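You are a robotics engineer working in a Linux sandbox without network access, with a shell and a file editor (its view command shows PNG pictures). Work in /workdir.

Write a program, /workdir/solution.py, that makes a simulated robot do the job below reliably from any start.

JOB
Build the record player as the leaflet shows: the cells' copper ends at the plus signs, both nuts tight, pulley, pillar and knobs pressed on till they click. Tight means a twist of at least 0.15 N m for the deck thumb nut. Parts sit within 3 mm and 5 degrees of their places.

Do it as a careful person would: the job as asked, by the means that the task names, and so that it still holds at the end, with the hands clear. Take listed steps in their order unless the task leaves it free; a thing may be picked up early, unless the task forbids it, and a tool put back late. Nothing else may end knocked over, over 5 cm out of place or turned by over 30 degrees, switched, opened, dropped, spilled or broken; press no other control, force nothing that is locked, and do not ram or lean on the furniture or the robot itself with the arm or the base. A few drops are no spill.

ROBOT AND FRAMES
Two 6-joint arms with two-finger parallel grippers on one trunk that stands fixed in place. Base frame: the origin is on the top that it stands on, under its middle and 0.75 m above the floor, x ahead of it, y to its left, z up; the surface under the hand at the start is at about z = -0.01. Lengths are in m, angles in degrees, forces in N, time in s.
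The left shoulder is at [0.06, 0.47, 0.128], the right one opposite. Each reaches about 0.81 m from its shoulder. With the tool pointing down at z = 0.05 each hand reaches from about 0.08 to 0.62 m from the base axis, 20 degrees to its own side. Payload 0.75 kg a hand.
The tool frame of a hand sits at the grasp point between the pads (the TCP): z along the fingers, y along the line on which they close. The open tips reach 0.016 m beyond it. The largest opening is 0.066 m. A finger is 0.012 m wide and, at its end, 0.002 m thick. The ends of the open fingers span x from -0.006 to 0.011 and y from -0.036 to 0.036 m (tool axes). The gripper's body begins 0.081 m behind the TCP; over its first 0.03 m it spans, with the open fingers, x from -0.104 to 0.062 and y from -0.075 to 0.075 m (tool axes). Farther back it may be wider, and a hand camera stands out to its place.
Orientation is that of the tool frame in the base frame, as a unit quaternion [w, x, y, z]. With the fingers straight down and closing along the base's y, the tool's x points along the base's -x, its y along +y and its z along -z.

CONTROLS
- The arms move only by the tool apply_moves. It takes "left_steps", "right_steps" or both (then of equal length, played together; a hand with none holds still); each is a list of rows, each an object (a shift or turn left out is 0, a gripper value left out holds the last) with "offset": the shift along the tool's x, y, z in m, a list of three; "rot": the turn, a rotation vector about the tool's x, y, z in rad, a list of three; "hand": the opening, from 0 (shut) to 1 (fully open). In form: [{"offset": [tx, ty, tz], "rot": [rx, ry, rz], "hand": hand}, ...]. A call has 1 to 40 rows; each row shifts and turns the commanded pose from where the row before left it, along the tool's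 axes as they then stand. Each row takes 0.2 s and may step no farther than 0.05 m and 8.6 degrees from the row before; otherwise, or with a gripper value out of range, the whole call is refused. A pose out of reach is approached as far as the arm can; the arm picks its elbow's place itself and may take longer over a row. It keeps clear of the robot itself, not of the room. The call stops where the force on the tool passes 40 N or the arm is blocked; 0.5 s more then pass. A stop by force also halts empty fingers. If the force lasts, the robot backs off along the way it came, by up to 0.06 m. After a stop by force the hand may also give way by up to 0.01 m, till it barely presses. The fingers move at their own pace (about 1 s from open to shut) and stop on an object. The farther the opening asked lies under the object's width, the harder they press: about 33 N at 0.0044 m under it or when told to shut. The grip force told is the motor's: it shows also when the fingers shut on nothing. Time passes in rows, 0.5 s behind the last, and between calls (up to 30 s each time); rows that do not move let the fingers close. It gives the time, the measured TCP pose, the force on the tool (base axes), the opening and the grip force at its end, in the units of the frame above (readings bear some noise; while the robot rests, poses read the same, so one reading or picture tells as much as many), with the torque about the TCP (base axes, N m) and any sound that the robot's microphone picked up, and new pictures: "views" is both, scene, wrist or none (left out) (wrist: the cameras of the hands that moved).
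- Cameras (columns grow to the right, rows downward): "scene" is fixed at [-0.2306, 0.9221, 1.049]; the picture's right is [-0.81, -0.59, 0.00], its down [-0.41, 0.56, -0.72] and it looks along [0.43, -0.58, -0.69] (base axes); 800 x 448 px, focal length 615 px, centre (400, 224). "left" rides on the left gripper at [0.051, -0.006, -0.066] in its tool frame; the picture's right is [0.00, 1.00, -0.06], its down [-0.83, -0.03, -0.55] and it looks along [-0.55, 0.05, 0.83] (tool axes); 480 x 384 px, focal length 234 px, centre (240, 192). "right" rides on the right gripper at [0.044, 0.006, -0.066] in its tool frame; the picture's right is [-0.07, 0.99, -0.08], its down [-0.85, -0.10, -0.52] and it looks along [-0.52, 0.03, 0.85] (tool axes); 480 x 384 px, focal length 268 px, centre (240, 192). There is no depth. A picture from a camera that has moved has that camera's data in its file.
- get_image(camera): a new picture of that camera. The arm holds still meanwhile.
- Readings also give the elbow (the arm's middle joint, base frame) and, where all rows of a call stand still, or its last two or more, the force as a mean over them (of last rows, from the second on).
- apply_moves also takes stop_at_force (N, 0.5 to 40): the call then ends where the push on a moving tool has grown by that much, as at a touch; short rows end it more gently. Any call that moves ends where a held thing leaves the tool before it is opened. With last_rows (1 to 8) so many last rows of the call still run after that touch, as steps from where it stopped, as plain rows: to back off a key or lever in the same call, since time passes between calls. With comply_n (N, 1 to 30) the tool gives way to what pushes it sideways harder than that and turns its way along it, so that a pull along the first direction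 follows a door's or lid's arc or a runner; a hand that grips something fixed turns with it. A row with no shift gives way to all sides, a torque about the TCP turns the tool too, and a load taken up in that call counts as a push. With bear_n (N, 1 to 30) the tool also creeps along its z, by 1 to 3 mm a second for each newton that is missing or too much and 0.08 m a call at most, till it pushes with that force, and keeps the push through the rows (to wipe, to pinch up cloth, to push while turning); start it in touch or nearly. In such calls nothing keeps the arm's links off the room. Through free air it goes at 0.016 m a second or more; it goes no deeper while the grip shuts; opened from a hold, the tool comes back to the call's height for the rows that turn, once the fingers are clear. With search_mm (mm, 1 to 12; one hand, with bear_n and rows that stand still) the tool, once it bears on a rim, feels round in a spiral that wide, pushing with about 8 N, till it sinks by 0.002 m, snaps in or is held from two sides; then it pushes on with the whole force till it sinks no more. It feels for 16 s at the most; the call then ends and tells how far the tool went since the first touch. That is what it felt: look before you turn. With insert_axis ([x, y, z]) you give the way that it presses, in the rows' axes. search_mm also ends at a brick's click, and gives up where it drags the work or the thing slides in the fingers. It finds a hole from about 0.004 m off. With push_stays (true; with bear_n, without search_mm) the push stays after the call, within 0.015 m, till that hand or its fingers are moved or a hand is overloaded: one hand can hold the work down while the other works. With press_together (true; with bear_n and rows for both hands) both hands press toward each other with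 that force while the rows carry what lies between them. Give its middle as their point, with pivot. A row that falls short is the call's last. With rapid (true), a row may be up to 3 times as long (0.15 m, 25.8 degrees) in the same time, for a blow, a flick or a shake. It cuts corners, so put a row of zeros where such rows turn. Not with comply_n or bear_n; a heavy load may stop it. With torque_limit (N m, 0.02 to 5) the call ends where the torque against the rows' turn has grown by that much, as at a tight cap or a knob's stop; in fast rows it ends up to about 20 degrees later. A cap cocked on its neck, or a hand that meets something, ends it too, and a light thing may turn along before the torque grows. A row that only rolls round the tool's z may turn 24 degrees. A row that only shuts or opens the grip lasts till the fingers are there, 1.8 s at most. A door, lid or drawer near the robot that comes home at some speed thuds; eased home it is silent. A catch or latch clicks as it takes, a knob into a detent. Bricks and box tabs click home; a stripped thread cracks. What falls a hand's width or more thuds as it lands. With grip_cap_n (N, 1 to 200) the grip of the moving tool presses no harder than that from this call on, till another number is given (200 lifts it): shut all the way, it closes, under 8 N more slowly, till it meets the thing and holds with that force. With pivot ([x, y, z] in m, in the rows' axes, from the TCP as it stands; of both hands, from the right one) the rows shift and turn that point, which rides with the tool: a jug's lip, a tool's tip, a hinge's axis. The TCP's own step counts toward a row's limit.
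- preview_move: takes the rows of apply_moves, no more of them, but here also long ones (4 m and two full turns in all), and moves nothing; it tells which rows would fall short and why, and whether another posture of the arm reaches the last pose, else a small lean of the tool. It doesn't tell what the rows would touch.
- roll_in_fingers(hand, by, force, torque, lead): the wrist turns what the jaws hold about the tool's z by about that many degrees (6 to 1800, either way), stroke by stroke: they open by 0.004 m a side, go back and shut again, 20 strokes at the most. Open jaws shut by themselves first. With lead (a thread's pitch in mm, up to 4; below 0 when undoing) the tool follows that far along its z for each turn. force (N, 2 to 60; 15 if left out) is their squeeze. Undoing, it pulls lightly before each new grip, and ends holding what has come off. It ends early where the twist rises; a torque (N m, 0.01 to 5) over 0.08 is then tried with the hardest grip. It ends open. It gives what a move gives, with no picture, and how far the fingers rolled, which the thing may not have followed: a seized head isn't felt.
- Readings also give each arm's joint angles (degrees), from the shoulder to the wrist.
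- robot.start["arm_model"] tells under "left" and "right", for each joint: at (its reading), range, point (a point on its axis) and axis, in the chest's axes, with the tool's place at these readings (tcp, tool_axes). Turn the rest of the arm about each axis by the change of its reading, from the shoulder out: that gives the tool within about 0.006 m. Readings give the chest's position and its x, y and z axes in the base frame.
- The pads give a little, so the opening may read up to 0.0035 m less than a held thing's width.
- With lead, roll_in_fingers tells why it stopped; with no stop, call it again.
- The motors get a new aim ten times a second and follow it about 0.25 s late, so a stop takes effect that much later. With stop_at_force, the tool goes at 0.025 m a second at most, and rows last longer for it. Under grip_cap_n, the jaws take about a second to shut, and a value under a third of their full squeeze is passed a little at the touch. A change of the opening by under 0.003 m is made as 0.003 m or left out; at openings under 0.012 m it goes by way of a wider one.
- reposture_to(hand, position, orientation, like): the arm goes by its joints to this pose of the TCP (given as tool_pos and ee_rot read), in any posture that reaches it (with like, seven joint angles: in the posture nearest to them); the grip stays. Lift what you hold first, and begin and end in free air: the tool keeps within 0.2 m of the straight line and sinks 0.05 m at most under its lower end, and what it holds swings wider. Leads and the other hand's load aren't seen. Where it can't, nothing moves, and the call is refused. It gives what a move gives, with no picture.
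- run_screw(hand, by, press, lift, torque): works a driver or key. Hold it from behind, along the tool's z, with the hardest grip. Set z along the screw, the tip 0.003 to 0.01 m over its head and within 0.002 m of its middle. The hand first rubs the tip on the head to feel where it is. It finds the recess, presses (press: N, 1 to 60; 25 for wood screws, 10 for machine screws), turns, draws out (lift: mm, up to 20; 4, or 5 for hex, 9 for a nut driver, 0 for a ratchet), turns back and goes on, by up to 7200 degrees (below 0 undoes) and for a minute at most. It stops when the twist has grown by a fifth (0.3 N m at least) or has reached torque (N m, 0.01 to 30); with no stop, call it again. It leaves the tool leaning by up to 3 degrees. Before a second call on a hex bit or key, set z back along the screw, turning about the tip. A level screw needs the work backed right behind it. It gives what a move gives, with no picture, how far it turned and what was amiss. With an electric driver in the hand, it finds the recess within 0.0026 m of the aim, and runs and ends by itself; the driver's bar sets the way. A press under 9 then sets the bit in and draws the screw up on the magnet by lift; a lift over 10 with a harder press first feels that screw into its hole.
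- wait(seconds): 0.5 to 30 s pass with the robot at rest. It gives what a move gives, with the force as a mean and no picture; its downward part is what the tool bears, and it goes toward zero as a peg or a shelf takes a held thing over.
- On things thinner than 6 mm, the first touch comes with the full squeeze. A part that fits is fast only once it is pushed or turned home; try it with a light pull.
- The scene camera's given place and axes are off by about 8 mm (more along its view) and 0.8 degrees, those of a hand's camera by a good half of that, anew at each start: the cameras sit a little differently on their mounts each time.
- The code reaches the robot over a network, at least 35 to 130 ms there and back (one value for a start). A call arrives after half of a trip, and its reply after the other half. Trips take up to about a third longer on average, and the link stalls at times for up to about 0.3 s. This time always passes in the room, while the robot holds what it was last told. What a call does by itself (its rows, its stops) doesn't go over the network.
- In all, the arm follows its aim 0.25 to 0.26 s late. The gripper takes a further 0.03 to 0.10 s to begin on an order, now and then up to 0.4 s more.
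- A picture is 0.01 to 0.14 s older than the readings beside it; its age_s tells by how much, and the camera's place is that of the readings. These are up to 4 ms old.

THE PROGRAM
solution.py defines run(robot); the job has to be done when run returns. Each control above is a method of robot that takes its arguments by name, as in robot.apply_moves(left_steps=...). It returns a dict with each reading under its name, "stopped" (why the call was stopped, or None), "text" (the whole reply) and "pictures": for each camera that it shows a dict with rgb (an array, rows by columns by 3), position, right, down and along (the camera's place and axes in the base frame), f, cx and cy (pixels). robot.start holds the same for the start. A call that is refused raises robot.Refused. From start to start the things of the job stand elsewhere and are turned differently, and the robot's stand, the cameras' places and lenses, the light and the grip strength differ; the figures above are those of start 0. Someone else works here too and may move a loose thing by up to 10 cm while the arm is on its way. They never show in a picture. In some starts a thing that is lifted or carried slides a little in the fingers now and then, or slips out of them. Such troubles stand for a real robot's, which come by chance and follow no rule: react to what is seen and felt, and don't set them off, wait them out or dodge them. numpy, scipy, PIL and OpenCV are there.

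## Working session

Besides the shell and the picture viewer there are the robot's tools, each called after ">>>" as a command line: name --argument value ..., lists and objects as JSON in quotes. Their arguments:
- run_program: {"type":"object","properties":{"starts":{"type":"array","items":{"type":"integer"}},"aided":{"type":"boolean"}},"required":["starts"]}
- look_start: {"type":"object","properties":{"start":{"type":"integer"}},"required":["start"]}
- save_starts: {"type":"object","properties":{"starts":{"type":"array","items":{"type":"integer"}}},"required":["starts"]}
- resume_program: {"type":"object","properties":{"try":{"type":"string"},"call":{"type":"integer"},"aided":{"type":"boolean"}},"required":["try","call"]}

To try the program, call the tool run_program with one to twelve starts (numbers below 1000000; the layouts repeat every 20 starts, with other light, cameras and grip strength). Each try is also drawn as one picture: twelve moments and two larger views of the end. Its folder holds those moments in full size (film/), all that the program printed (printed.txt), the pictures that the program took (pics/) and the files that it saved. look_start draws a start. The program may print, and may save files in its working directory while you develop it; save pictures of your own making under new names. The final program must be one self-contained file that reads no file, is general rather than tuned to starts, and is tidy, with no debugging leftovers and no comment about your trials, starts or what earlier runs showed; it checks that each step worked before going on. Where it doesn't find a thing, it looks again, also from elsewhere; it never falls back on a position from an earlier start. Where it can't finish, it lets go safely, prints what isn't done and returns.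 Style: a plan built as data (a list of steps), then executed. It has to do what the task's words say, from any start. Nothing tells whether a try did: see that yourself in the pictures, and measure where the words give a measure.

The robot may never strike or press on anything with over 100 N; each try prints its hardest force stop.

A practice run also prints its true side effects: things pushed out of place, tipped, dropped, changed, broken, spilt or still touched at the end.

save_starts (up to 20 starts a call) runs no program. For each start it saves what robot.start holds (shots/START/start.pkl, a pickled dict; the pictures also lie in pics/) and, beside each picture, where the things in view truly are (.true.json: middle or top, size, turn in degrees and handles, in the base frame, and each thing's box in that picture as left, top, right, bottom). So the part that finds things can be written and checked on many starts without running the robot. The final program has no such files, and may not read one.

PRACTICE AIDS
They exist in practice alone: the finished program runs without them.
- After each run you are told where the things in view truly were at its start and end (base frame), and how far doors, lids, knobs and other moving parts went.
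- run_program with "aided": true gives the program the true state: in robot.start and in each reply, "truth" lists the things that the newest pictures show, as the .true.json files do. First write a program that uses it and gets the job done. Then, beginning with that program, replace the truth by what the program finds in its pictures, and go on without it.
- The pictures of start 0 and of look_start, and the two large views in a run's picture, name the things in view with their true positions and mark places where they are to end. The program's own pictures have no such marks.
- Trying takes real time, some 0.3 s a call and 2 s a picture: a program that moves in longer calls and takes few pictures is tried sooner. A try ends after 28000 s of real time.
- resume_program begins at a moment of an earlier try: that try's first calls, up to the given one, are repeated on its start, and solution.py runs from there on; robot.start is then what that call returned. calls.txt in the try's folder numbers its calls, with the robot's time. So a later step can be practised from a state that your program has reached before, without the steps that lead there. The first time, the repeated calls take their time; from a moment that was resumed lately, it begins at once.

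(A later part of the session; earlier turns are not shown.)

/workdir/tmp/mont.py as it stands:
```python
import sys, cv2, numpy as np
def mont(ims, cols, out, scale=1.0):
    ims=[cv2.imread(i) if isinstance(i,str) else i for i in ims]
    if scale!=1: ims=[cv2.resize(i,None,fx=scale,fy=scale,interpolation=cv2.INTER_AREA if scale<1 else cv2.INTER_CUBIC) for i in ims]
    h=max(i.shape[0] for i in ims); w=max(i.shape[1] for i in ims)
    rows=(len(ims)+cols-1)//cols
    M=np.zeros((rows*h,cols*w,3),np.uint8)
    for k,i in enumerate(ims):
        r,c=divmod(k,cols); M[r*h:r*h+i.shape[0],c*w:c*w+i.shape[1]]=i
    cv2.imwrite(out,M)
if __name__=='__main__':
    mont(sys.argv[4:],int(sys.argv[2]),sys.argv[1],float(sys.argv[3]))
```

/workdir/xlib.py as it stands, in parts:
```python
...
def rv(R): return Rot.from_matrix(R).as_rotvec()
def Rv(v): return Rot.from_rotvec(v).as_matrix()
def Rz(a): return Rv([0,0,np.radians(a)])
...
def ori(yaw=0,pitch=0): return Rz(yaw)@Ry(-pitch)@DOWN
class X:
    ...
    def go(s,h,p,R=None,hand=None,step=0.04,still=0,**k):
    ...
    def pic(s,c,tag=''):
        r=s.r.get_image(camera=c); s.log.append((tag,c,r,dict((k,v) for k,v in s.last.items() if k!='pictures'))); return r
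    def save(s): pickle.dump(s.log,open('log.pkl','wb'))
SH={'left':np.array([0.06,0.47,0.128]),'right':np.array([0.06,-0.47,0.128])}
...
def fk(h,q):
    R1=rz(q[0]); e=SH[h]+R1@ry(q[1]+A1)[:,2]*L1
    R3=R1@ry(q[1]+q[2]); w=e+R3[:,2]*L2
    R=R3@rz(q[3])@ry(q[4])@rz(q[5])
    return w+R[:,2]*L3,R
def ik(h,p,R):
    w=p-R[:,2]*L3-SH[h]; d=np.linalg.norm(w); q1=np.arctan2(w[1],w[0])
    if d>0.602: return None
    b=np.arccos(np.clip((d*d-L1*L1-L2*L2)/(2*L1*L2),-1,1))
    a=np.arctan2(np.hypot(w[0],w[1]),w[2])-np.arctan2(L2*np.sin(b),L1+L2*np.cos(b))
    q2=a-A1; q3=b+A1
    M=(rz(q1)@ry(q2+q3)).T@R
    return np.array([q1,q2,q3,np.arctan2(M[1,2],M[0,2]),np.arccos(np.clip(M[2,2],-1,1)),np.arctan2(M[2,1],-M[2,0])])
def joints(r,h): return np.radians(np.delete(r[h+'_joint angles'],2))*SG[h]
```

View /workdir/tmp/a.png

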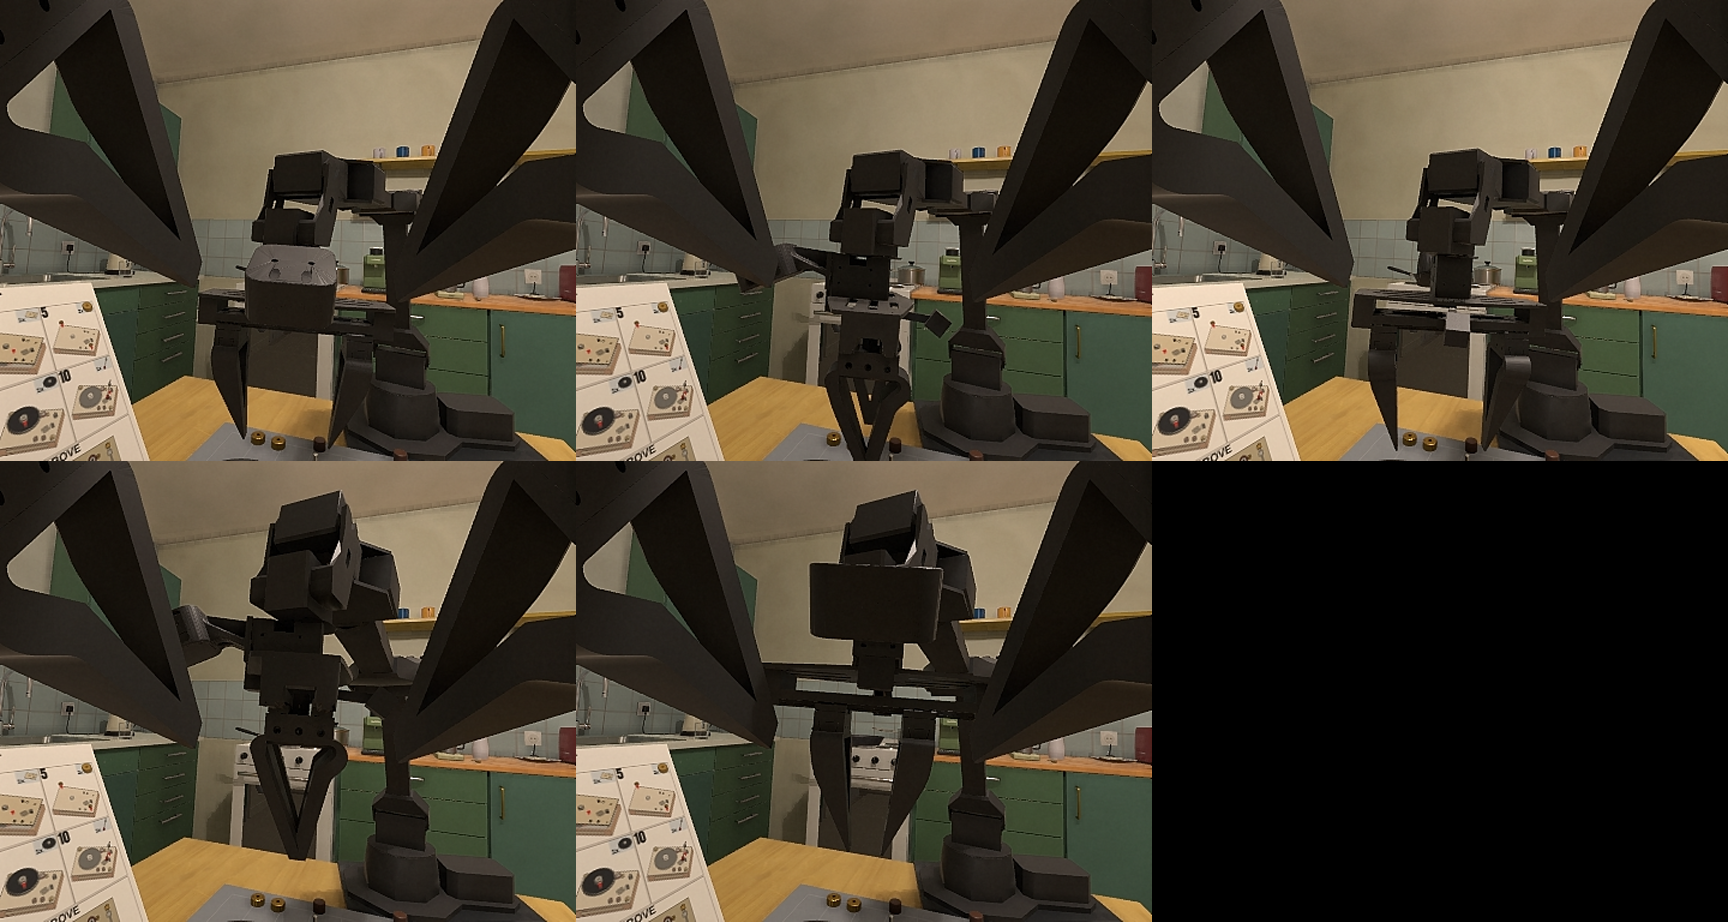

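```bash
cd /workdir; python3 - <<'E'
import cv2,sys,pickle,glob
sys.path.insert(0,'tmp')
from mont import mont
L=pickle.load(open('runs/004_start1/log.pkl','rb'))
im=lambda l:l[2]['pictures'][l[1]]['rgb'][::-1,::-1,::-1].copy()
mont([im(L[i])[20:260,120:360] for i in (5,6,7,8,9,10,13,14,19,20,21,22,25,26,27,28,31,32)],6,'tmp/a.png',1.35)
mont([im(L[i]) for i in (15,16,17,18,33,40)],3,'tmp/b.png',1.35)
E
```

```text
(no output)
```

View /workdir/tmp/a.png

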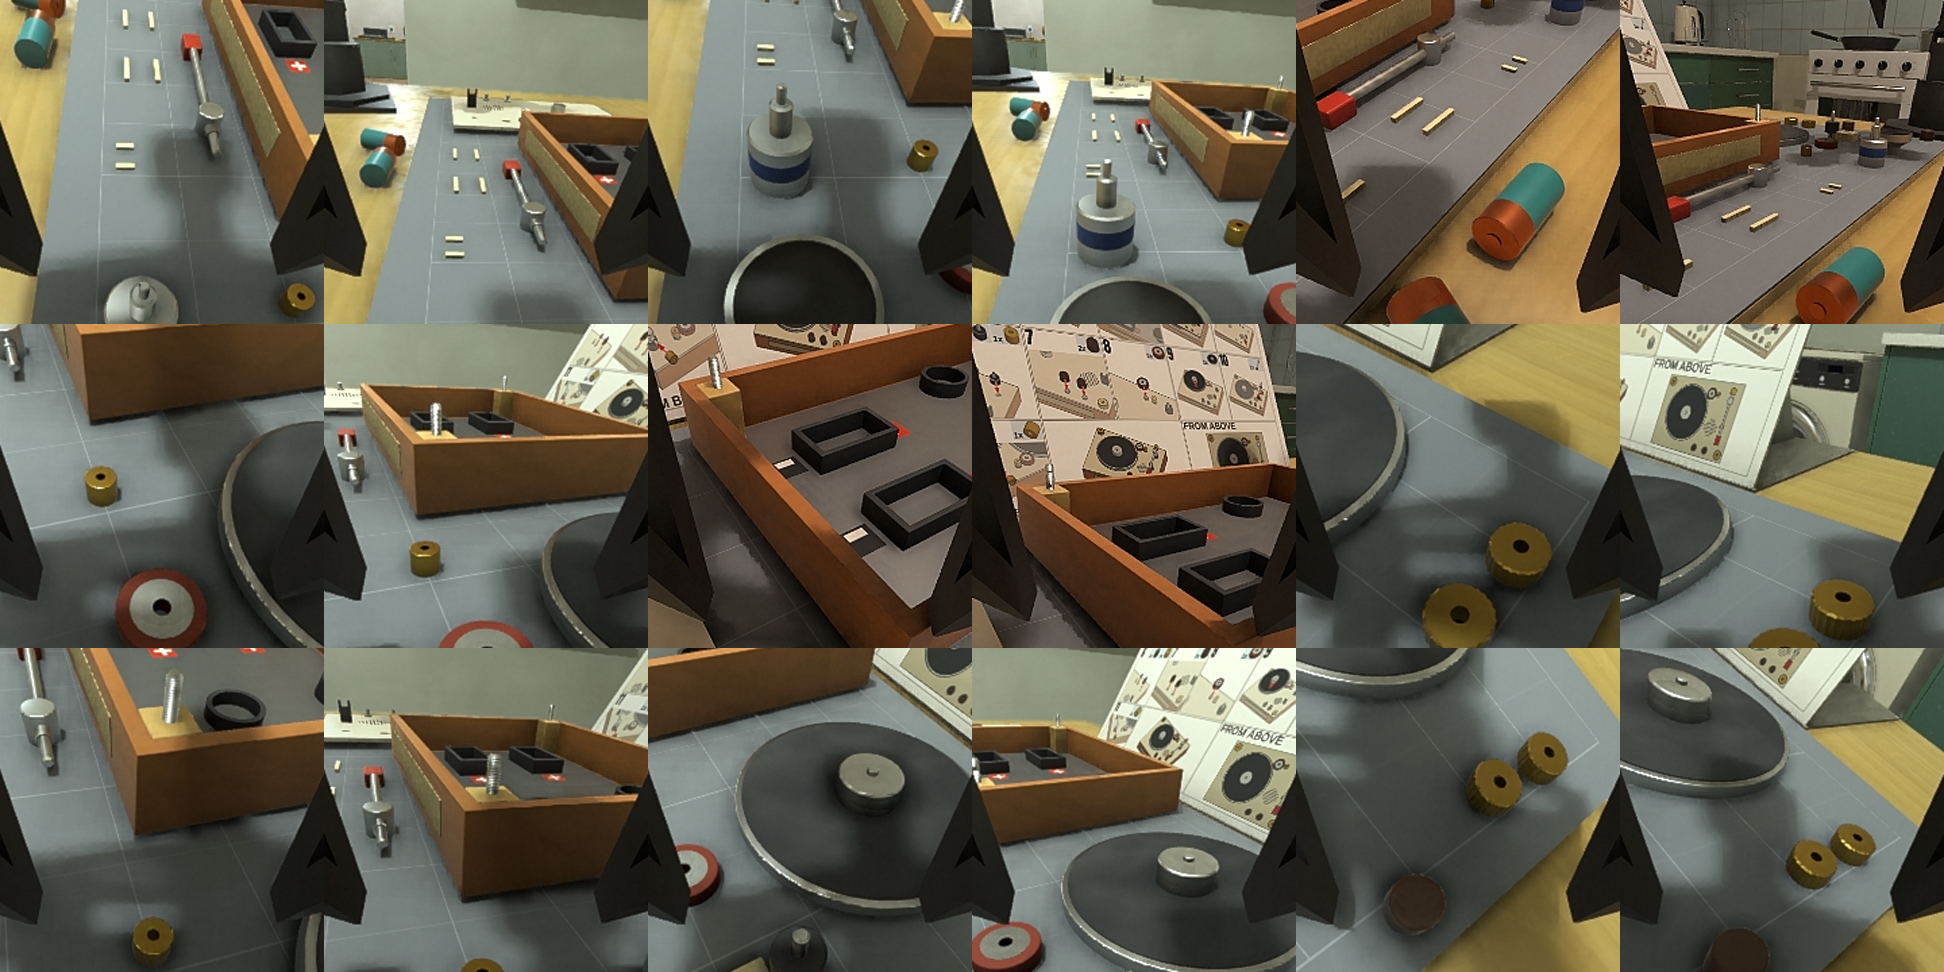

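View /workdir/tmp/b.png

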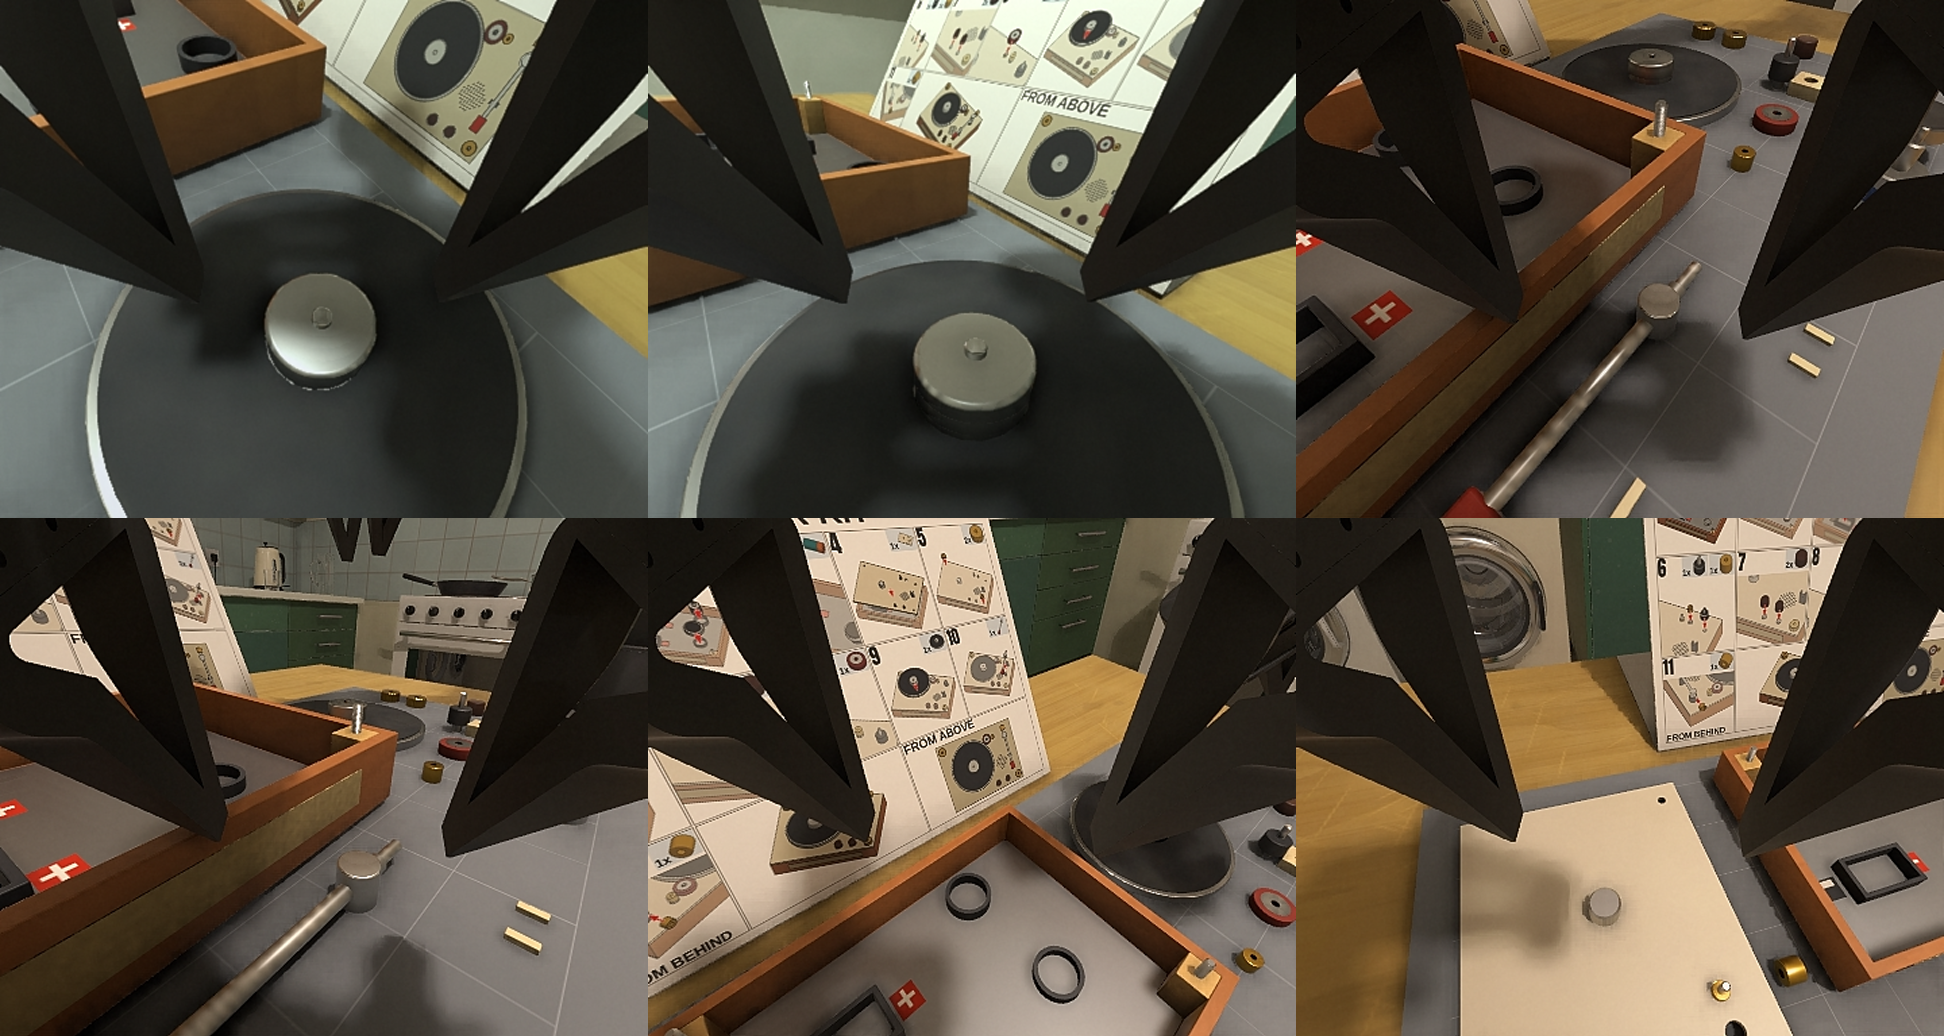

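```bash
cd /workdir; python3 - <<'E'
import cv2,sys,pickle,glob
sys.path.insert(0,'tmp')
from mont import mont
L=pickle.load(open('runs/004_start1/log.pkl','rb'))
im=lambda l:l[2]['pictures'][l[1]]['rgb'][::-1,::-1,::-1].copy()
mont([im(L[i]) for i in (35,36,41,42,43,44,45,46,28,8,26,20)],4,'tmp/b.png',1.0)
E
```

```text
(no output)
```

View /workdir/tmp/b.png

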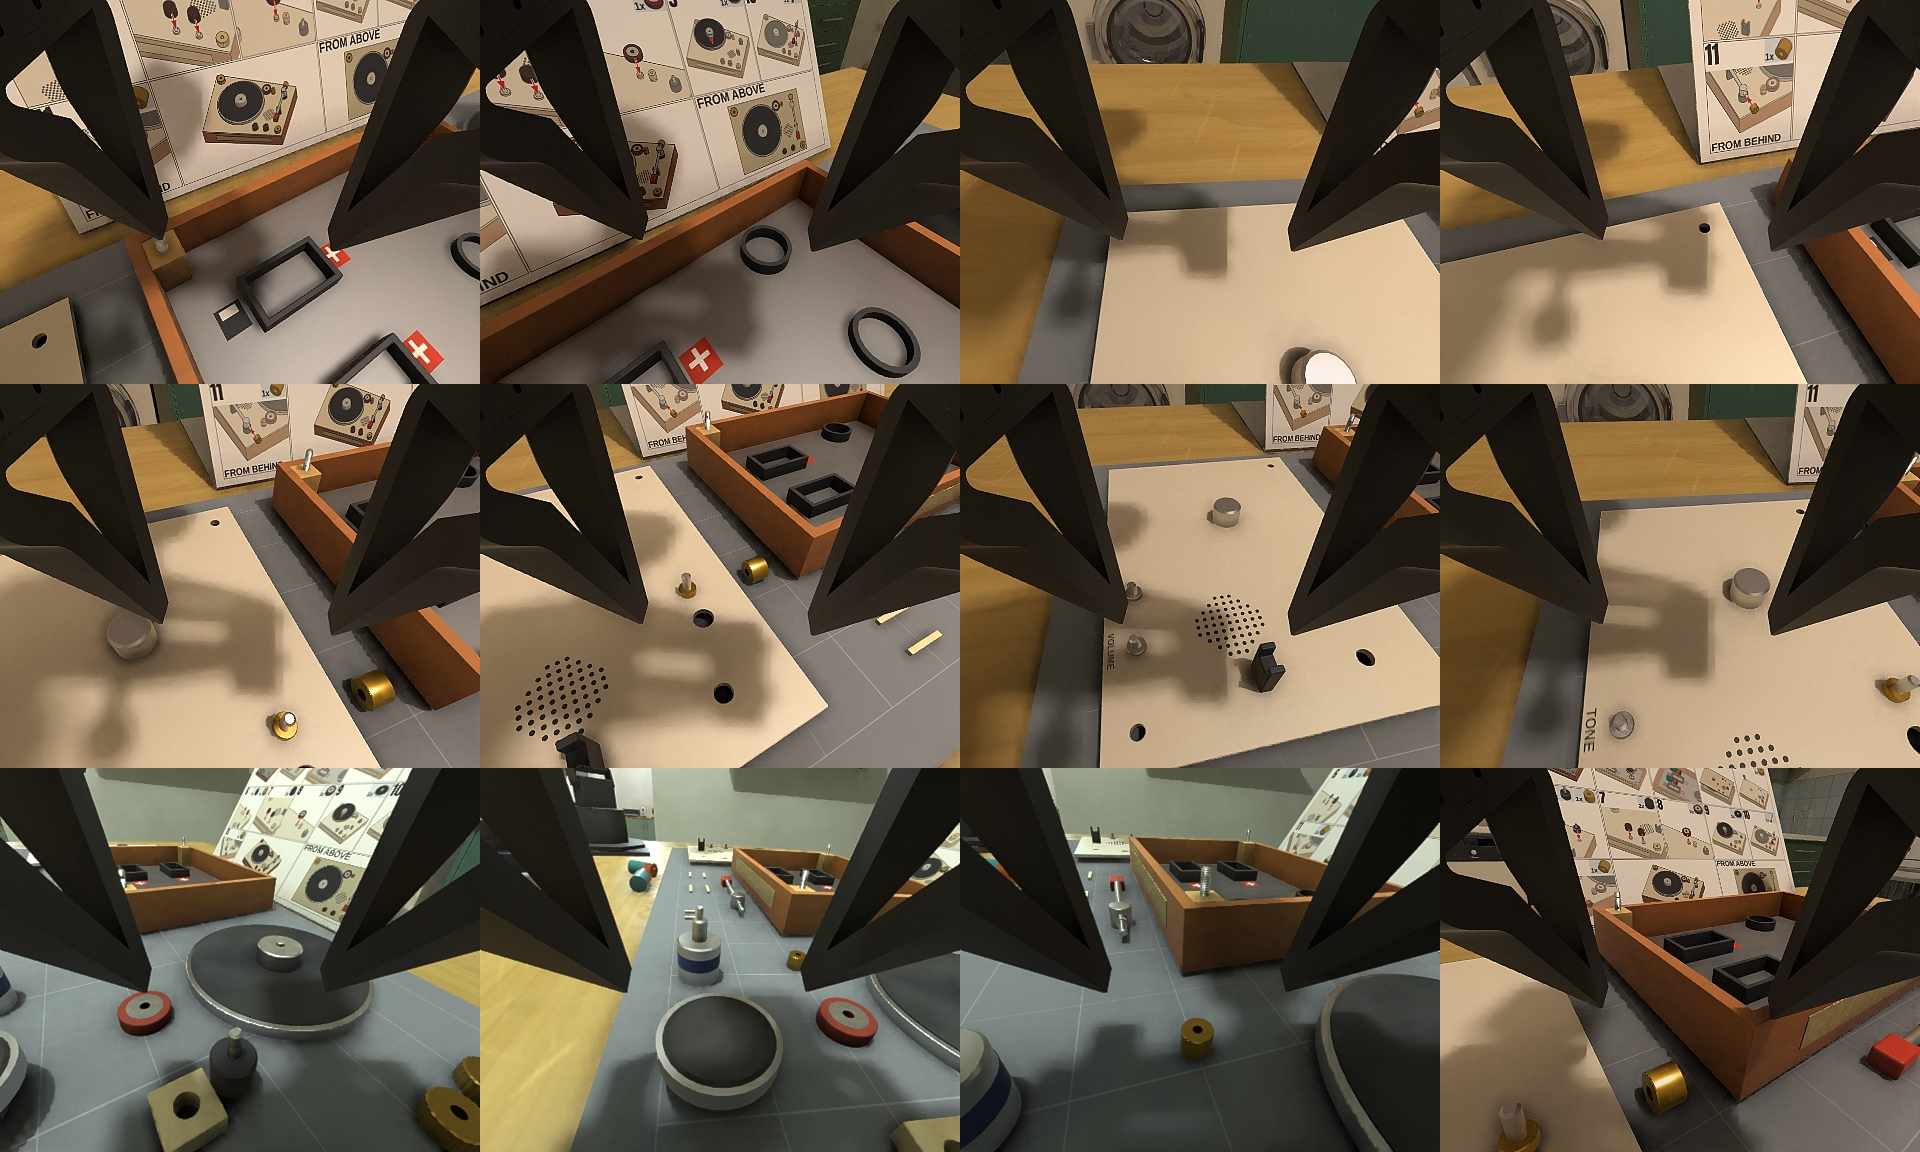

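```bash
cd /workdir; cat > body.py <<'E'
def az(h,p): return np.degrees(np.arctan2(p[1]-SH[h][1],p[0]-SH[h][0]))
def run(robot):
    x=X(robot); T={t['name']:t for t in robot.start['truth']}; t0=time.time()
    rng=np.random.default_rng(1)
    def goq(h,q,still=1,**k):
        q0=ik(h,*x.cmd[h]); n=1
        while True:
            P=[fk(h,q0+(q-q0)*i/n) for i in range(n+1)]
            rows=[dict(offset=(a[1].T@(b[0]-a[0])).tolist(),rot=rv(a[1].T@b[1]).tolist()) for a,b in zip(P,P[1:])]
            if max(max(np.linalg.norm(r['offset'])/0.04,np.linalg.norm(r['rot'])/0.14) for r in rows)<=1: break
            n+=1
        rows+=[{} for _ in range(still)]
        while rows:
            x.last=robot.apply_moves(**{h+'_steps':rows[:40]},**k); rows=rows[40:]
        x.cmd[h]=P[-1]
        S.append((h,q.copy(),{k:v for k,v in x.last.items() if k not in('pictures','truth')}))
    S=[]
    import io,contextlib
    with contextlib.redirect_stdout(open('out.txt','w')):
        park={'left':([0.25,0.36,0.22],ori(-30)),'right':([0.25,-0.36,0.22],ori(30))}
        for h in park: x.go(h,*park[h])
        C=np.array(T['record player case']['centre'])
        for h in park:
            sg=1 if h=='left' else -1; n=0
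            while n<45:
                p=np.array([rng.uniform(0.2,C[0]+0.03),sg*rng.uniform(-0.03,0.35),rng.uniform(0.11,0.24)])
                tgt=C+[0.12,0,0]
                yaw=np.degrees(np.arctan2(*(tgt-p)[1::-1]))+rng.uniform(-45,45)
                R=ori(yaw,rng.uniform(-20,30)); R=Rv(Rz(yaw)[:,0]*rng.uniform(-.25,.25))@R
                q=ik(h,p,R)
                if q is None or q[2]<np.radians(27) or q[4]>np.radians(120) or q[2]>np.radians(130): continue
                goq(h,q); x.pic(h,'cal'); n+=1
            goq(h,ik(h,np.array(park[h][0]),park[h][1]))
        x.pic('scene')
        h='right'; n0=len(S)
        for p,R in[([0.3,-0.3,0.12],ori(30)),([0.42,-0.06,0.12],ori(50,10))]:
            q=ik(h,np.array(p),R); goq(h,q); goq(h,q); goq(h,q,still=10)
            for d in [0.15]*12+[-0.15]*16+[0]*2+[0.15]*10+[0]+[2,-2,2,-2]:
                q=q+np.radians(d); goq(h,q,still=0)
        print(robot.preview_move(right_steps=[{'offset':[0,0,0.01]}]))
        print(robot.preview_move(right_steps=[{'offset':[-0.1,0,0.0]}]))
    pickle.dump((S,n0),open('sys.pkl','wb'))
    x.save(); print(time.time()-t0,len(x.log))
E
cat xlib.py body.py > solution.py
```

```text
(no output)
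```

>>> run_program --starts '[9,13,16]' --aided true

```text
start 9: the program ran to its end; ended at 302 s after 283 calls; force stops 0; side effects: none; picture: runs/005_start9/film.png
truly, at the start (base frame, m): record player case middle [0.37, -0.013, 0.04], turned -105.0 degrees; turntable motor middle [0.153, -0.147, 0.035], turned -103.0 degrees; small loudspeaker middle [0.033, -0.327, 0.012], turned -42.0 degrees; baby cell middle [0.194, 0.133, 0.022], turned -78.0 degrees; baby cell middle [0.108, 0.073, 0.011], turned 109.0 degrees; deck plate middle [0.392, 0.294, 0.034], turned 165.0 degrees; idler wheel middle [0.219, -0.216, 0.015], turned -103.0 degrees; turntable platter middle [0.333, -0.243, 0.022], turned -109.0 degrees; tone arm middle [0.244, 0.012, 0.019], turned 167.0 degrees; counterweight middle [0.201, 0.021, 0.019], turned 36.0 degrees; deck thumb nut middle [0.226, -0.382, 0.016], turned 179.0 degrees; deck thumb nut middle [0.357, -0.38, 0.016], turned 0.0 degrees; motor pulley middle [0.229, -0.155, 0.016], turned -103.0 degrees; tone arm pillar middle [0.204, -0.281, 0.032], turned -103.0 degrees; push-on control cap middle [0.169, -0.395, 0.006], turned -24.0 degrees; push-on control cap middle [0.368, -0.441, 0.006], turned -114.0 degrees
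truly, at the end (base frame, m): record player case middle [0.37, -0.013, 0.04], turned -105.0 degrees; turntable motor middle [0.153, -0.147, 0.035], turned -103.0 degrees; small loudspeaker middle [0.033, -0.327, 0.012], turned -42.0 degrees; baby cell middle [0.194, 0.133, 0.022], turned -78.0 degrees; baby cell middle [0.108, 0.073, 0.011], turned 109.0 degrees; deck plate middle [0.392, 0.294, 0.034], turned 165.0 degrees; idler wheel middle [0.219, -0.216, 0.015], turned -103.0 degrees; turntable platter middle [0.333, -0.243, 0.022], turned -109.0 degrees; tone arm middle [0.244, 0.012, 0.019], turned 167.0 degrees; counterweight middle [0.201, 0.021, 0.019], turned 36.0 degrees; deck thumb nut middle [0.226, -0.382, 0.016], turned 179.0 degrees; deck thumb nut middle [0.357, -0.38, 0.016], turned 0.0 degrees; motor pulley middle [0.229, -0.155, 0.016], turned -103.0 degrees; tone arm pillar middle [0.204, -0.281, 0.032], turned -103.0 degrees; push-on control cap middle [0.169, -0.395, 0.006], turned -24.0 degrees; push-on control cap middle [0.368, -0.441, 0.006], turned -114.0 degrees
299.71735167503357 91

start 13: the program ran to its end; ended at 309 s after 283 calls; force stops 0; side effects: none; picture: runs/005_start13/film.png
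truly, at the start (base frame, m): record player case middle [0.407, -0.019, 0.042], turned -79.0 degrees; turntable motor middle [0.264, -0.248, 0.037], turned -79.0 degrees; small loudspeaker middle [0.285, -0.497, 0.013], turned 77.0 degrees; baby cell middle [0.242, 0.027, 0.024], turned -152.0 degrees; baby cell middle [0.232, -0.039, 0.024], turned 101.0 degrees; deck plate middle [0.281, 0.251, 0.036], turned -165.0 degrees; idler wheel middle [0.481, -0.37, 0.016], turned 132.0 degrees; turntable platter middle [0.483, -0.263, 0.024], turned 167.0 degrees; tone arm middle [0.147, 0.032, 0.014], turned 41.0 degrees; counterweight middle [0.128, -0.089, 0.008], turned 119.0 degrees; deck thumb nut middle [0.464, -0.431, 0.017], turned 64.0 degrees; deck thumb nut middle [0.595, -0.381, 0.017], turned 169.0 degrees; motor pulley middle [0.339, -0.223, 0.017], turned -79.0 degrees; tone arm pillar middle [0.392, -0.334, 0.031], turned 83.0 degrees; push-on control cap middle [0.276, -0.385, 0.019], turned 27.0 degrees; push-on control cap middle [0.447, -0.396, 0.019], turned -67.0 degrees
truly, at the end (base frame, m): record player case middle [0.407, -0.019, 0.042], turned -79.0 degrees; turntable motor middle [0.264, -0.248, 0.037], turned -79.0 degrees; small loudspeaker middle [0.285, -0.497, 0.013], turned 77.0 degrees; baby cell middle [0.242, 0.027, 0.024], turned -152.0 degrees; baby cell middle [0.232, -0.039, 0.024], turned 101.0 degrees; deck plate middle [0.281, 0.251, 0.036], turned -165.0 degrees; idler wheel middle [0.481, -0.37, 0.016], turned 132.0 degrees; turntable platter middle [0.483, -0.263, 0.024], turned 167.0 degrees; tone arm middle [0.147, 0.032, 0.014], turned 41.0 degrees; counterweight middle [0.128, -0.089, 0.008], turned 119.0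 degrees; deck thumb nut middle [0.464, -0.431, 0.017], turned 64.0 degrees; deck thumb nut middle [0.595, -0.381, 0.017], turned 169.0 degrees; motor pulley middle [0.339, -0.223, 0.017], turned -79.0 degrees; tone arm pillar middle [0.392, -0.334, 0.031], turned 83.0 degrees; push-on control cap middle [0.276, -0.385, 0.019], turned 27.0 degrees; push-on control cap middle [0.447, -0.396, 0.019], turned -67.0 degrees
303.49576902389526 91

start 16: the program ran to its end; ended at 300 s after 283 calls; force stops 0; side effects: none; picture: runs/005_start16/film.png
truly, at the start (base frame, m): record player case middle [0.402, 0.003, 0.037], turned -105.0 degrees; turntable motor middle [0.181, -0.135, 0.032], turned -100.0 degrees; small loudspeaker middle [0.066, -0.267, 0.008], turned 169.0 degrees; baby cell middle [0.253, 0.202, 0.019], turned 165.0 degrees; baby cell middle [0.12, 0.113, 0.007], turned -41.0 degrees; deck plate middle [0.382, 0.325, 0.03], turned 165.0 degrees; idler wheel middle [0.254, -0.202, 0.011], turned -100.0 degrees; turntable platter middle [0.363, -0.221, 0.018], turned -13.0 degrees; tone arm middle [0.264, 0.035, 0.015], turned 170.0 degrees; counterweight middle [0.186, 0.075, 0.015], turned 161.0 degrees; deck thumb nut middle [0.339, -0.381, 0.012], turned 111.0 degrees; deck thumb nut middle [0.374, -0.354, 0.012], turned 119.0 degrees; motor pulley middle [0.26, -0.138, 0.012], turned -100.0 degrees; tone arm pillar middle [0.264, -0.263, 0.019], turned -10.0 degrees; push-on control cap middle [0.178, -0.376, 0.002], turned 140.0 degrees; push-on control cap middle [0.428, -0.423, 0.002], turned 25.0 degrees
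truly, at the end (base frame, m): record player case middle [0.402, 0.003, 0.037], turned -105.0 degrees; turntable motor middle [0.181, -0.135, 0.032], turned -100.0 degrees; small loudspeaker middle [0.066, -0.267, 0.008], turned 169.0 degrees; baby cell middle [0.253, 0.202, 0.019], turned 165.0 degrees; baby cell middle [0.12, 0.113, 0.007], turned -41.0 degrees; deck plate middle [0.382, 0.325, 0.03], turned 165.0 degrees; idler wheel middle [0.254, -0.202, 0.011], turned -100.0 degrees; turntable platter middle [0.363, -0.221, 0.018], turned -13.0 degrees; tone arm middle [0.264, 0.035, 0.015], turned 170.0 degrees; counterweight middle [0.186, 0.075, 0.015], turned 161.0 degrees; deck thumb nut middle [0.339, -0.381, 0.012], turned 111.0 degrees; deck thumb nut middle [0.374, -0.354, 0.012], turned 119.0 degrees; motor pulley middle [0.26, -0.138, 0.012], turned -100.0 degrees; tone arm pillar middle [0.264, -0.263, 0.019], turned -10.0 degrees; push-on control cap middle [0.178, -0.376, 0.002], turned 140.0 degrees; push-on control cap middle [0.428, -0.423, 0.002], turned 25.0 degrees
295.2311108112335 91
```

```bash
cd /workdir; ls runs; tail -n 2 runs/*_start9/out.txt; python3 -c "import matplotlib" ; pip list 2>/dev/null | head -30; which gcc cc g++
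```

```text
002_start1
003_start0
004_start1
005_start13
005_start16
005_start9
{'stopped': None, 'text': 'every row is in reach', 'every row is in reach': '', 'truth': [{'name': 'record player case', 'centre': [0.37, -0.013, 0.04], 'size': [0.266, 0.19, 0.06], 'yaw': -105.0, 'tilt': 0, 'foot_top_z': [0.01, 0.07]}, {'name': 'turntable motor', 'centre': [0.153, -0.147, 0.035], 'size': [0.029, 0.029, 0.05], 'yaw': -103.0, 'tilt': 0, 'foot_top_z': [0.01, 0.06]}, {'name': 'small loudspeaker', 'centre': [0.033, -0.327, 0.012], 'size': [0.049, 0.049, 0.027], 'yaw': -42.0, 'tilt': 0, 'foot_top_z': [-0.001, 0.025]}, {'name': 'baby cell', 'centre': [0.194, 0.133, 0.022], 'size': [0.048, 0.025, 0.025], 'yaw': -78.0, 'tilt': 0, 'foot_top_z': [0.01, 0.035]}, {'name': 'baby cell', 'centre': [0.108, 0.073, 0.011], 'size': [0.048, 0.025, 0.025], 'yaw': 109.0, 'tilt': 0, 'foot_top_z': [-0.001, 0.023]}, {'name': 'deck plate', 'centre': [0.392, 0.294, 0.034], 'size': [0.266, 0.19, 0.032], 'yaw': 165.0, 'tilt': 0, 'foot_top_z': [0.018, 0.05]}, {'name': 'idler wheel', 'centre': [0.219, -0.216, 0.015], 'size': [0.03, 0.03, 0.01], 'yaw': -103.0, 'tilt': 0, 'foot_top_z': [0.01, 0.02]}, {'name': 'turntable platter', 'centre': [0.333, -0.243, 0.022], 'size': [0.148, 0.148, 0.024], 'yaw': -109.0, 'tilt': 0, 'foot_top_z': [0.01, 0.034]}, {'name': 'tone arm', 'centre': [0.244, 0.012, 0.019], 'size': [0.017, 0.141, 0.017], 'yaw': 167.0, 'tilt': 0, 'foot_top_z': [0.01, 0.027]}, {'name': 'counterweight', 'centre': [0.201, 0.021, 0.019], 'size': [0.017, 0.013, 0.017], 'yaw': 36.0, 'tilt': 0, 'foot_top_z': [0.01, 0.027]}, {'name': 'deck thumb nut', 'centre': [0.226, -0.382, 0.016], 'size': [0.024, 0.024, 0.011], 'yaw': 179.0, 'tilt': 0, 'foot_top_z': [0.01, 0.022]}, {'name': 'deck thumb nut', 'centre':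 [0.357, -0.38, 0.016], 'size': [0.024, 0.024, 0.011], 'yaw': 0.0, 'tilt': 0, 'foot_top_z': [0.01, 0.022]}, {'name': 'motor pulley', 'centre': [0.229, -0.155, 0.016], 'size': [0.013, 0.013, 0.011], 'yaw': -103.0, 'tilt': 0, 'foot_top_z': [0.01, 0.022]}, {'name': 'tone arm pillar', 'centre': [0.204, -0.281, 0.032], 'size': [0.021, 0.021, 0.038], 'yaw': -103.0, 'tilt': 0, 'foot_top_z': [0.013, 0.051]}, {'name': 'push-on control cap', 'centre': [0.169, -0.395, 0.006], 'size': [0.021, 0.021, 0.015], 'yaw': -24.0, 'tilt': 0, 'foot_top_z': [-0.001, 0.014]}, {'name': 'push-on control cap', 'centre': [0.368, -0.441, 0.006], 'size': [0.021, 0.021, 0.015], 'yaw': -114.0, 'tilt': 0, 'foot_top_z': [-0.001, 0.014]}], 'pictures': {}}
{'stopped': None, 'text': 'right hand would fall short: row 1 (row 1: the arm is stretched; short by 0.038 m and 0.0 degrees; no clear posture reaches the last pose from here; it does with the tool turned by [23.0, -19.0, 0.0] degrees about the base axes)', 'right hand would fall short': 'row 1 (row 1: the arm is stretched; short by 0.038 m and 0.0 degrees; no clear posture reaches the last pose from here; it does with the tool turned by [23.0, -19.0, 0.0] degrees about the base axes)', 'truth': [{'name': 'record player case', 'centre': [0.37, -0.013, 0.04], 'size': [0.266, 0.19, 0.06], 'yaw': -105.0, 'tilt': 0, 'foot_top_z': [0.01, 0.07]}, {'name': 'turntable motor', 'centre': [0.153, -0.147, 0.035], 'size': [0.029, 0.029, 0.05], 'yaw': -103.0, 'tilt': 0, 'foot_top_z': [0.01, 0.06]}, {'name': 'small loudspeaker', 'centre': [0.033, -0.327, 0.012], 'size': [0.049, 0.049, 0.027], 'yaw': -42.0, 'tilt': 0, 'foot_top_z': [-0.001, 0.025]}, {'name': 'baby cell', 'centre': [0.194, 0.133, 0.022], 'size': [0.048, 0.025, 0.025], 'yaw': -78.0, 'tilt': 0, 'foot_top_z':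 [0.01, 0.035]}, {'name': 'baby cell', 'centre': [0.108, 0.073, 0.011], 'size': [0.048, 0.025, 0.025], 'yaw': 109.0, 'tilt': 0, 'foot_top_z': [-0.001, 0.023]}, {'name': 'deck plate', 'centre': [0.392, 0.294, 0.034], 'size': [0.266, 0.19, 0.032], 'yaw': 165.0, 'tilt': 0, 'foot_top_z': [0.018, 0.05]}, {'name': 'idler wheel', 'centre': [0.219, -0.216, 0.015], 'size': [0.03, 0.03, 0.01], 'yaw': -103.0, 'tilt': 0, 'foot_top_z': [0.01, 0.02]}, {'name': 'turntable platter', 'centre': [0.333, -0.243, 0.022], 'size': [0.148, 0.148, 0.024], 'yaw': -109.0, 'tilt': 0, 'foot_top_z': [0.01, 0.034]}, {'name': 'tone arm', 'centre': [0.244, 0.012, 0.019], 'size': [0.017, 0.141, 0.017], 'yaw': 167.0, 'tilt': 0, 'foot_top_z': [0.01, 0.027]}, {'name': 'counterweight', 'centre': [0.201, 0.021, 0.019], 'size': [0.017, 0.013, 0.017], 'yaw': 36.0, 'tilt': 0, 'foot_top_z': [0.01, 0.027]}, {'name': 'deck thumb nut', 'centre': [0.226, -0.382, 0.016], 'size': [0.024, 0.024, 0.011], 'yaw': 179.0, 'tilt': 0, 'foot_top_z': [0.01, 0.022]}, {'name': 'deck thumb nut', 'centre': [0.357, -0.38, 0.016], 'size': [0.024, 0.024, 0.011], 'yaw': 0.0, 'tilt': 0, 'foot_top_z': [0.01, 0.022]}, {'name': 'motor pulley', 'centre': [0.229, -0.155, 0.016], 'size': [0.013, 0.013, 0.011], 'yaw': -103.0, 'tilt': 0, 'foot_top_z': [0.01, 0.022]}, {'name': 'tone arm pillar', 'centre': [0.204, -0.281, 0.032], 'size': [0.021, 0.021, 0.038], 'yaw': -103.0, 'tilt': 0, 'foot_top_z': [0.013, 0.051]}, {'name': 'push-on control cap', 'centre': [0.169, -0.395, 0.006], 'size': [0.021, 0.021, 0.015], 'yaw': -24.0, 'tilt': 0, 'foot_top_z': [-0.001, 0.014]}, {'name': 'push-on control cap', 'centre': [0.368, -0.441, 0.006], 'size': [0.021, 0.021, 0.015], 'yaw': -114.0, 'tilt': 0, 'foot_top_z': [-0.001, 0.014]}], 'pictures': {}}Traceback (most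 recent call last):
  File "<string>", line 1, in <module>
    import matplotlib
ModuleNotFoundError: No module named 'matplotlib'
which: no gcc in (/usr/local/sbin:/usr/local/bin:/usr/sbin:/usr/bin:/sbin:/bin)
which: no cc in (/usr/local/sbin:/usr/local/bin:/usr/sbin:/usr/bin:/sbin:/bin)
which: no g++ in (/usr/local/sbin:/usr/local/bin:/usr/sbin:/usr/bin:/sbin:/bin)
```

```bash
cd /workdir; python3 - <<'E'
from xlib import *
np.set_printoptions(precision=2,suppress=True,linewidth=200)
for st in (9,13,16):
    S,n0=pickle.load(open(f'runs/005_start{st}/sys.pkl','rb'))
    for h in('left','right'):
        Q=np.array([s[1] for s in S[:n0] if s[0]==h]); M=np.array([joints(s[2],h) for s in S[:n0] if s[0]==h])
        E=np.degrees(Q-M)[1:]; D=np.degrees(np.diff(Q,axis=0))
        print(st,h[0],'+',np.array([E[D[:,j]>2,j].mean() for j in range(6)]),np.array([E[D[:,j]>2,j].std() for j in range(6)]),'-',np.array([E[D[:,j]<-2,j].mean() for j in range(6)]),np.array([E[D[:,j]<-2,j].std() for j in range(6)]))
S,n0=pickle.load(open(f'runs/005_start9/sys.pkl','rb'))
q0=S[n0+48][1]
for h,q,r in S[n0+48:][0:48]:
    print('%.2f'%np.degrees(q-q0)[0],np.degrees(joints(r,h)-q0),r[h+'_ft_force'])
E
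```

```text
9 l + [-0.25  0.73  0.14  0.35  0.15 -0.25] [0.3  0.33 0.31 0.33 0.36 0.38] - [-0.25 -0.26 -0.87  0.33 -0.13 -0.5 ] [0.31 0.36 0.64 0.31 0.23 0.31]
9 r + [0.13 0.09 0.46 0.33 0.03 0.25] [0.18 0.38 0.31 0.28 0.41 0.26] - [-0.38 -0.71 -0.36  0.27 -0.2  -0.52] [0.23 0.47 0.65 0.31 0.26 0.36]
13 l + [ 0.38 -0.08  0.3  -0.76 -0.07  0.58] [0.22 0.33 0.31 0.2  0.31 0.22] - [ 0.13 -0.73 -0.46 -0.85 -0.38  0.01] [0.24 0.36 0.52 0.24 0.28 0.32]
13 r + [ 0.15 -0.15  0.46  0.24 -0.14  0.34] [0.14 0.46 0.32 0.24 0.44 0.26] - [-0.29 -0.94  0.17  0.21 -0.31 -0.39] [0.19 0.48 0.81 0.31 0.26 0.25]
16 l + [-0.12  0.63 -0.11  0.16  0.44 -0.06] [0.19 0.24 0.22 0.35 0.3  0.26] - [-0.12 -0.25 -0.97  0.14  0.2  -0.55] [0.27 0.34 0.43 0.35 0.23 0.35]
16 r + [ 0.12  0.24  0.38  0.07 -0.03  0.19] [0.16 0.34 0.22 0.26 0.32 0.24] - [-0.21 -0.76 -0.36  0.03 -0.32 -0.34] [0.18 0.38 0.54 0.27 0.23 0.24]
0.00 [-0.23  0.3  -0.27 -0.05  0.67  0.42] [-8.6, -8.9, -1.4]
0.00 [-0.23  0.3  -0.27 -0.05  0.67  0.42] [-7.6, -9.6, -3.3]
0.00 [-0.23  0.3  -0.27 -0.05  0.67  0.42] [-7.9, -9.1, -2.7]
0.15 [-0.23  0.3  -0.27 -0.05  0.57  0.42] [-4.8, -4.8, -0.5]
0.30 [ 0.07  0.4  -0.27 -0.05  0.57  0.42] [-1.3, -1.9, 1.0]
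0.45 [ 0.07  0.4  -0.17  0.15  0.67  0.42] [0.4, 0.8, 2.7]
0.60 [ 0.17  0.6  -0.07  0.45  0.87  0.42] [0.1, -0.4, 2.4]
0.75 [0.37 0.6  0.53 0.45 0.47 0.72] [2.5, 1.5, 2.7]
0.90 [0.47 1.1  0.53 0.85 1.27 0.82] [-4.3, -6.5, -0.4]
1.05 [0.67 1.1  0.53 0.85 1.07 0.72] [1.4, 1.1, 2.5]
1.20 [0.87 1.4  0.53 1.15 1.57 0.82] [-1.6, -2.7, 1.2]
1.35 [0.97 1.4  0.73 1.25 1.47 1.02] [-0.7, -1.7, 1.0]
1.50 [1.37 1.4  0.83 0.95 1.57 1.42] [1.5, 0.1, 2.7]
1.65 [1.37 1.6  1.03 1.45 1.77 1.42] [1.8, 1.4, 3.1]
1.80 [1.37 1.8  1.13 1.75 1.97 1.42] [0.2, -0.8, 2.2]
1.65 [1.37 2.1  1.13 1.35 2.27 1.52] [-5.3, -7.2, -1.5]
1.50 [1.47 2.1  1.03 1.45 1.97 1.52] [-2.3, -1.5, -0.2]
1.35 [1.47 2.1  1.03 1.15 1.87 1.52] [-0.8, -1.4, -1.2]
1.20 [1.47 2.1  1.03 1.05 1.27 1.52] [3.7, 5.1, -0.4]
1.05 [1.37 2.2  1.03 1.05 1.57 1.42] [-1.8, -1.9, -1.4]
0.90 [1.17 2.2  0.83 0.85 0.77 1.22] [4.8, 5.8, -0.6]
0.75 [0.97 2.2  0.43 0.65 1.47 1.02] [-3.5, -2.8, -2.8]
0.60 [0.97 2.2  0.33 0.45 1.37 1.02] [-2.5, -2.0, -3.5]
0.45 [0.97 2.1  0.33 0.05 0.77 1.02] [1.7, 3.0, -1.9]
0.30 [0.57 2.1  0.03 0.25 0.87 0.72] [0.5, 2.3, -2.9]
0.15 [ 0.57  1.9  -0.27 -0.15  0.57  0.62] [2.7, 3.3, -1.6]
0.00 [ 0.57  1.6  -0.27 -0.25  0.47  0.62] [3.4, 4.4, -1.3]
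-0.15 [ 0.37  1.7  -0.57 -0.35  0.57  0.42] [0.1, 0.4, -3.0]
-0.30 [ 0.17  1.4  -0.57 -0.65  0.27  0.22] [2.3, 3.4, -2.7]
-0.45 [-0.03  0.9  -0.77 -0.65 -0.43  0.02] [6.1, 7.4, -0.1]
-0.60 [-0.33  1.   -0.97 -0.65  0.07 -0.38] [-3.3, -2.0, -3.1]
-0.60 [-0.33  1.   -1.07 -0.65  0.07 -0.38] [-3.4, -4.0, -4.3]
-0.60 [-0.33  1.   -1.07 -0.65  0.07 -0.38] [-3.4, -2.9, -3.8]
-0.45 [-0.33  0.9  -1.07 -0.65 -0.33 -0.38] [5.4, 6.1, 0.0]
-0.30 [-0.33  0.9  -1.07 -0.35 -0.03 -0.38] [3.9, 3.0, 0.3]
-0.15 [-0.33  0.9  -0.97 -0.45  0.17 -0.38] [6.3, 6.0, 0.9]
0.00 [-0.13  0.9  -0.77 -0.45  0.27 -0.18] [5.2, 5.5, 1.8]
0.15 [-0.13  0.9  -0.27 -0.05  0.17 -0.18] [5.8, 6.8, 0.9]
0.30 [ 0.07  0.9  -0.27 -0.05  0.47 -0.08] [1.0, 1.7, 0.3]
0.45 [ 0.27  0.9  -0.27  0.05  0.97  0.12] [-3.6, -3.4, -0.1]
0.60 [0.37 0.9  0.13 0.05 0.77 0.32] [-0.6, -2.0, 0.9]
0.75 [0.37 0.8  0.23 0.55 0.87 0.32] [3.2, 0.8, 1.2]
0.90 [0.57 0.8  0.53 0.55 0.77 0.52] [1.7, 2.3, 2.5]
0.90 [0.57 0.8  0.53 0.65 0.77 0.52] [1.5, 1.8, 1.0]
2.90 [2.87 2.8  2.33 2.35 3.07 2.72] [2.1, 1.5, 3.1]
0.90 [1.17 2.6  0.73 0.65 1.67 1.32] [-0.6, 0.2, -4.1]
2.90 [2.77 2.9  2.13 2.35 3.07 2.72] [0.7, 1.2, 1.9]
0.90 [1.17 2.8  0.33 0.85 1.57 1.32] [3.7, 4.9, -2.1]
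```

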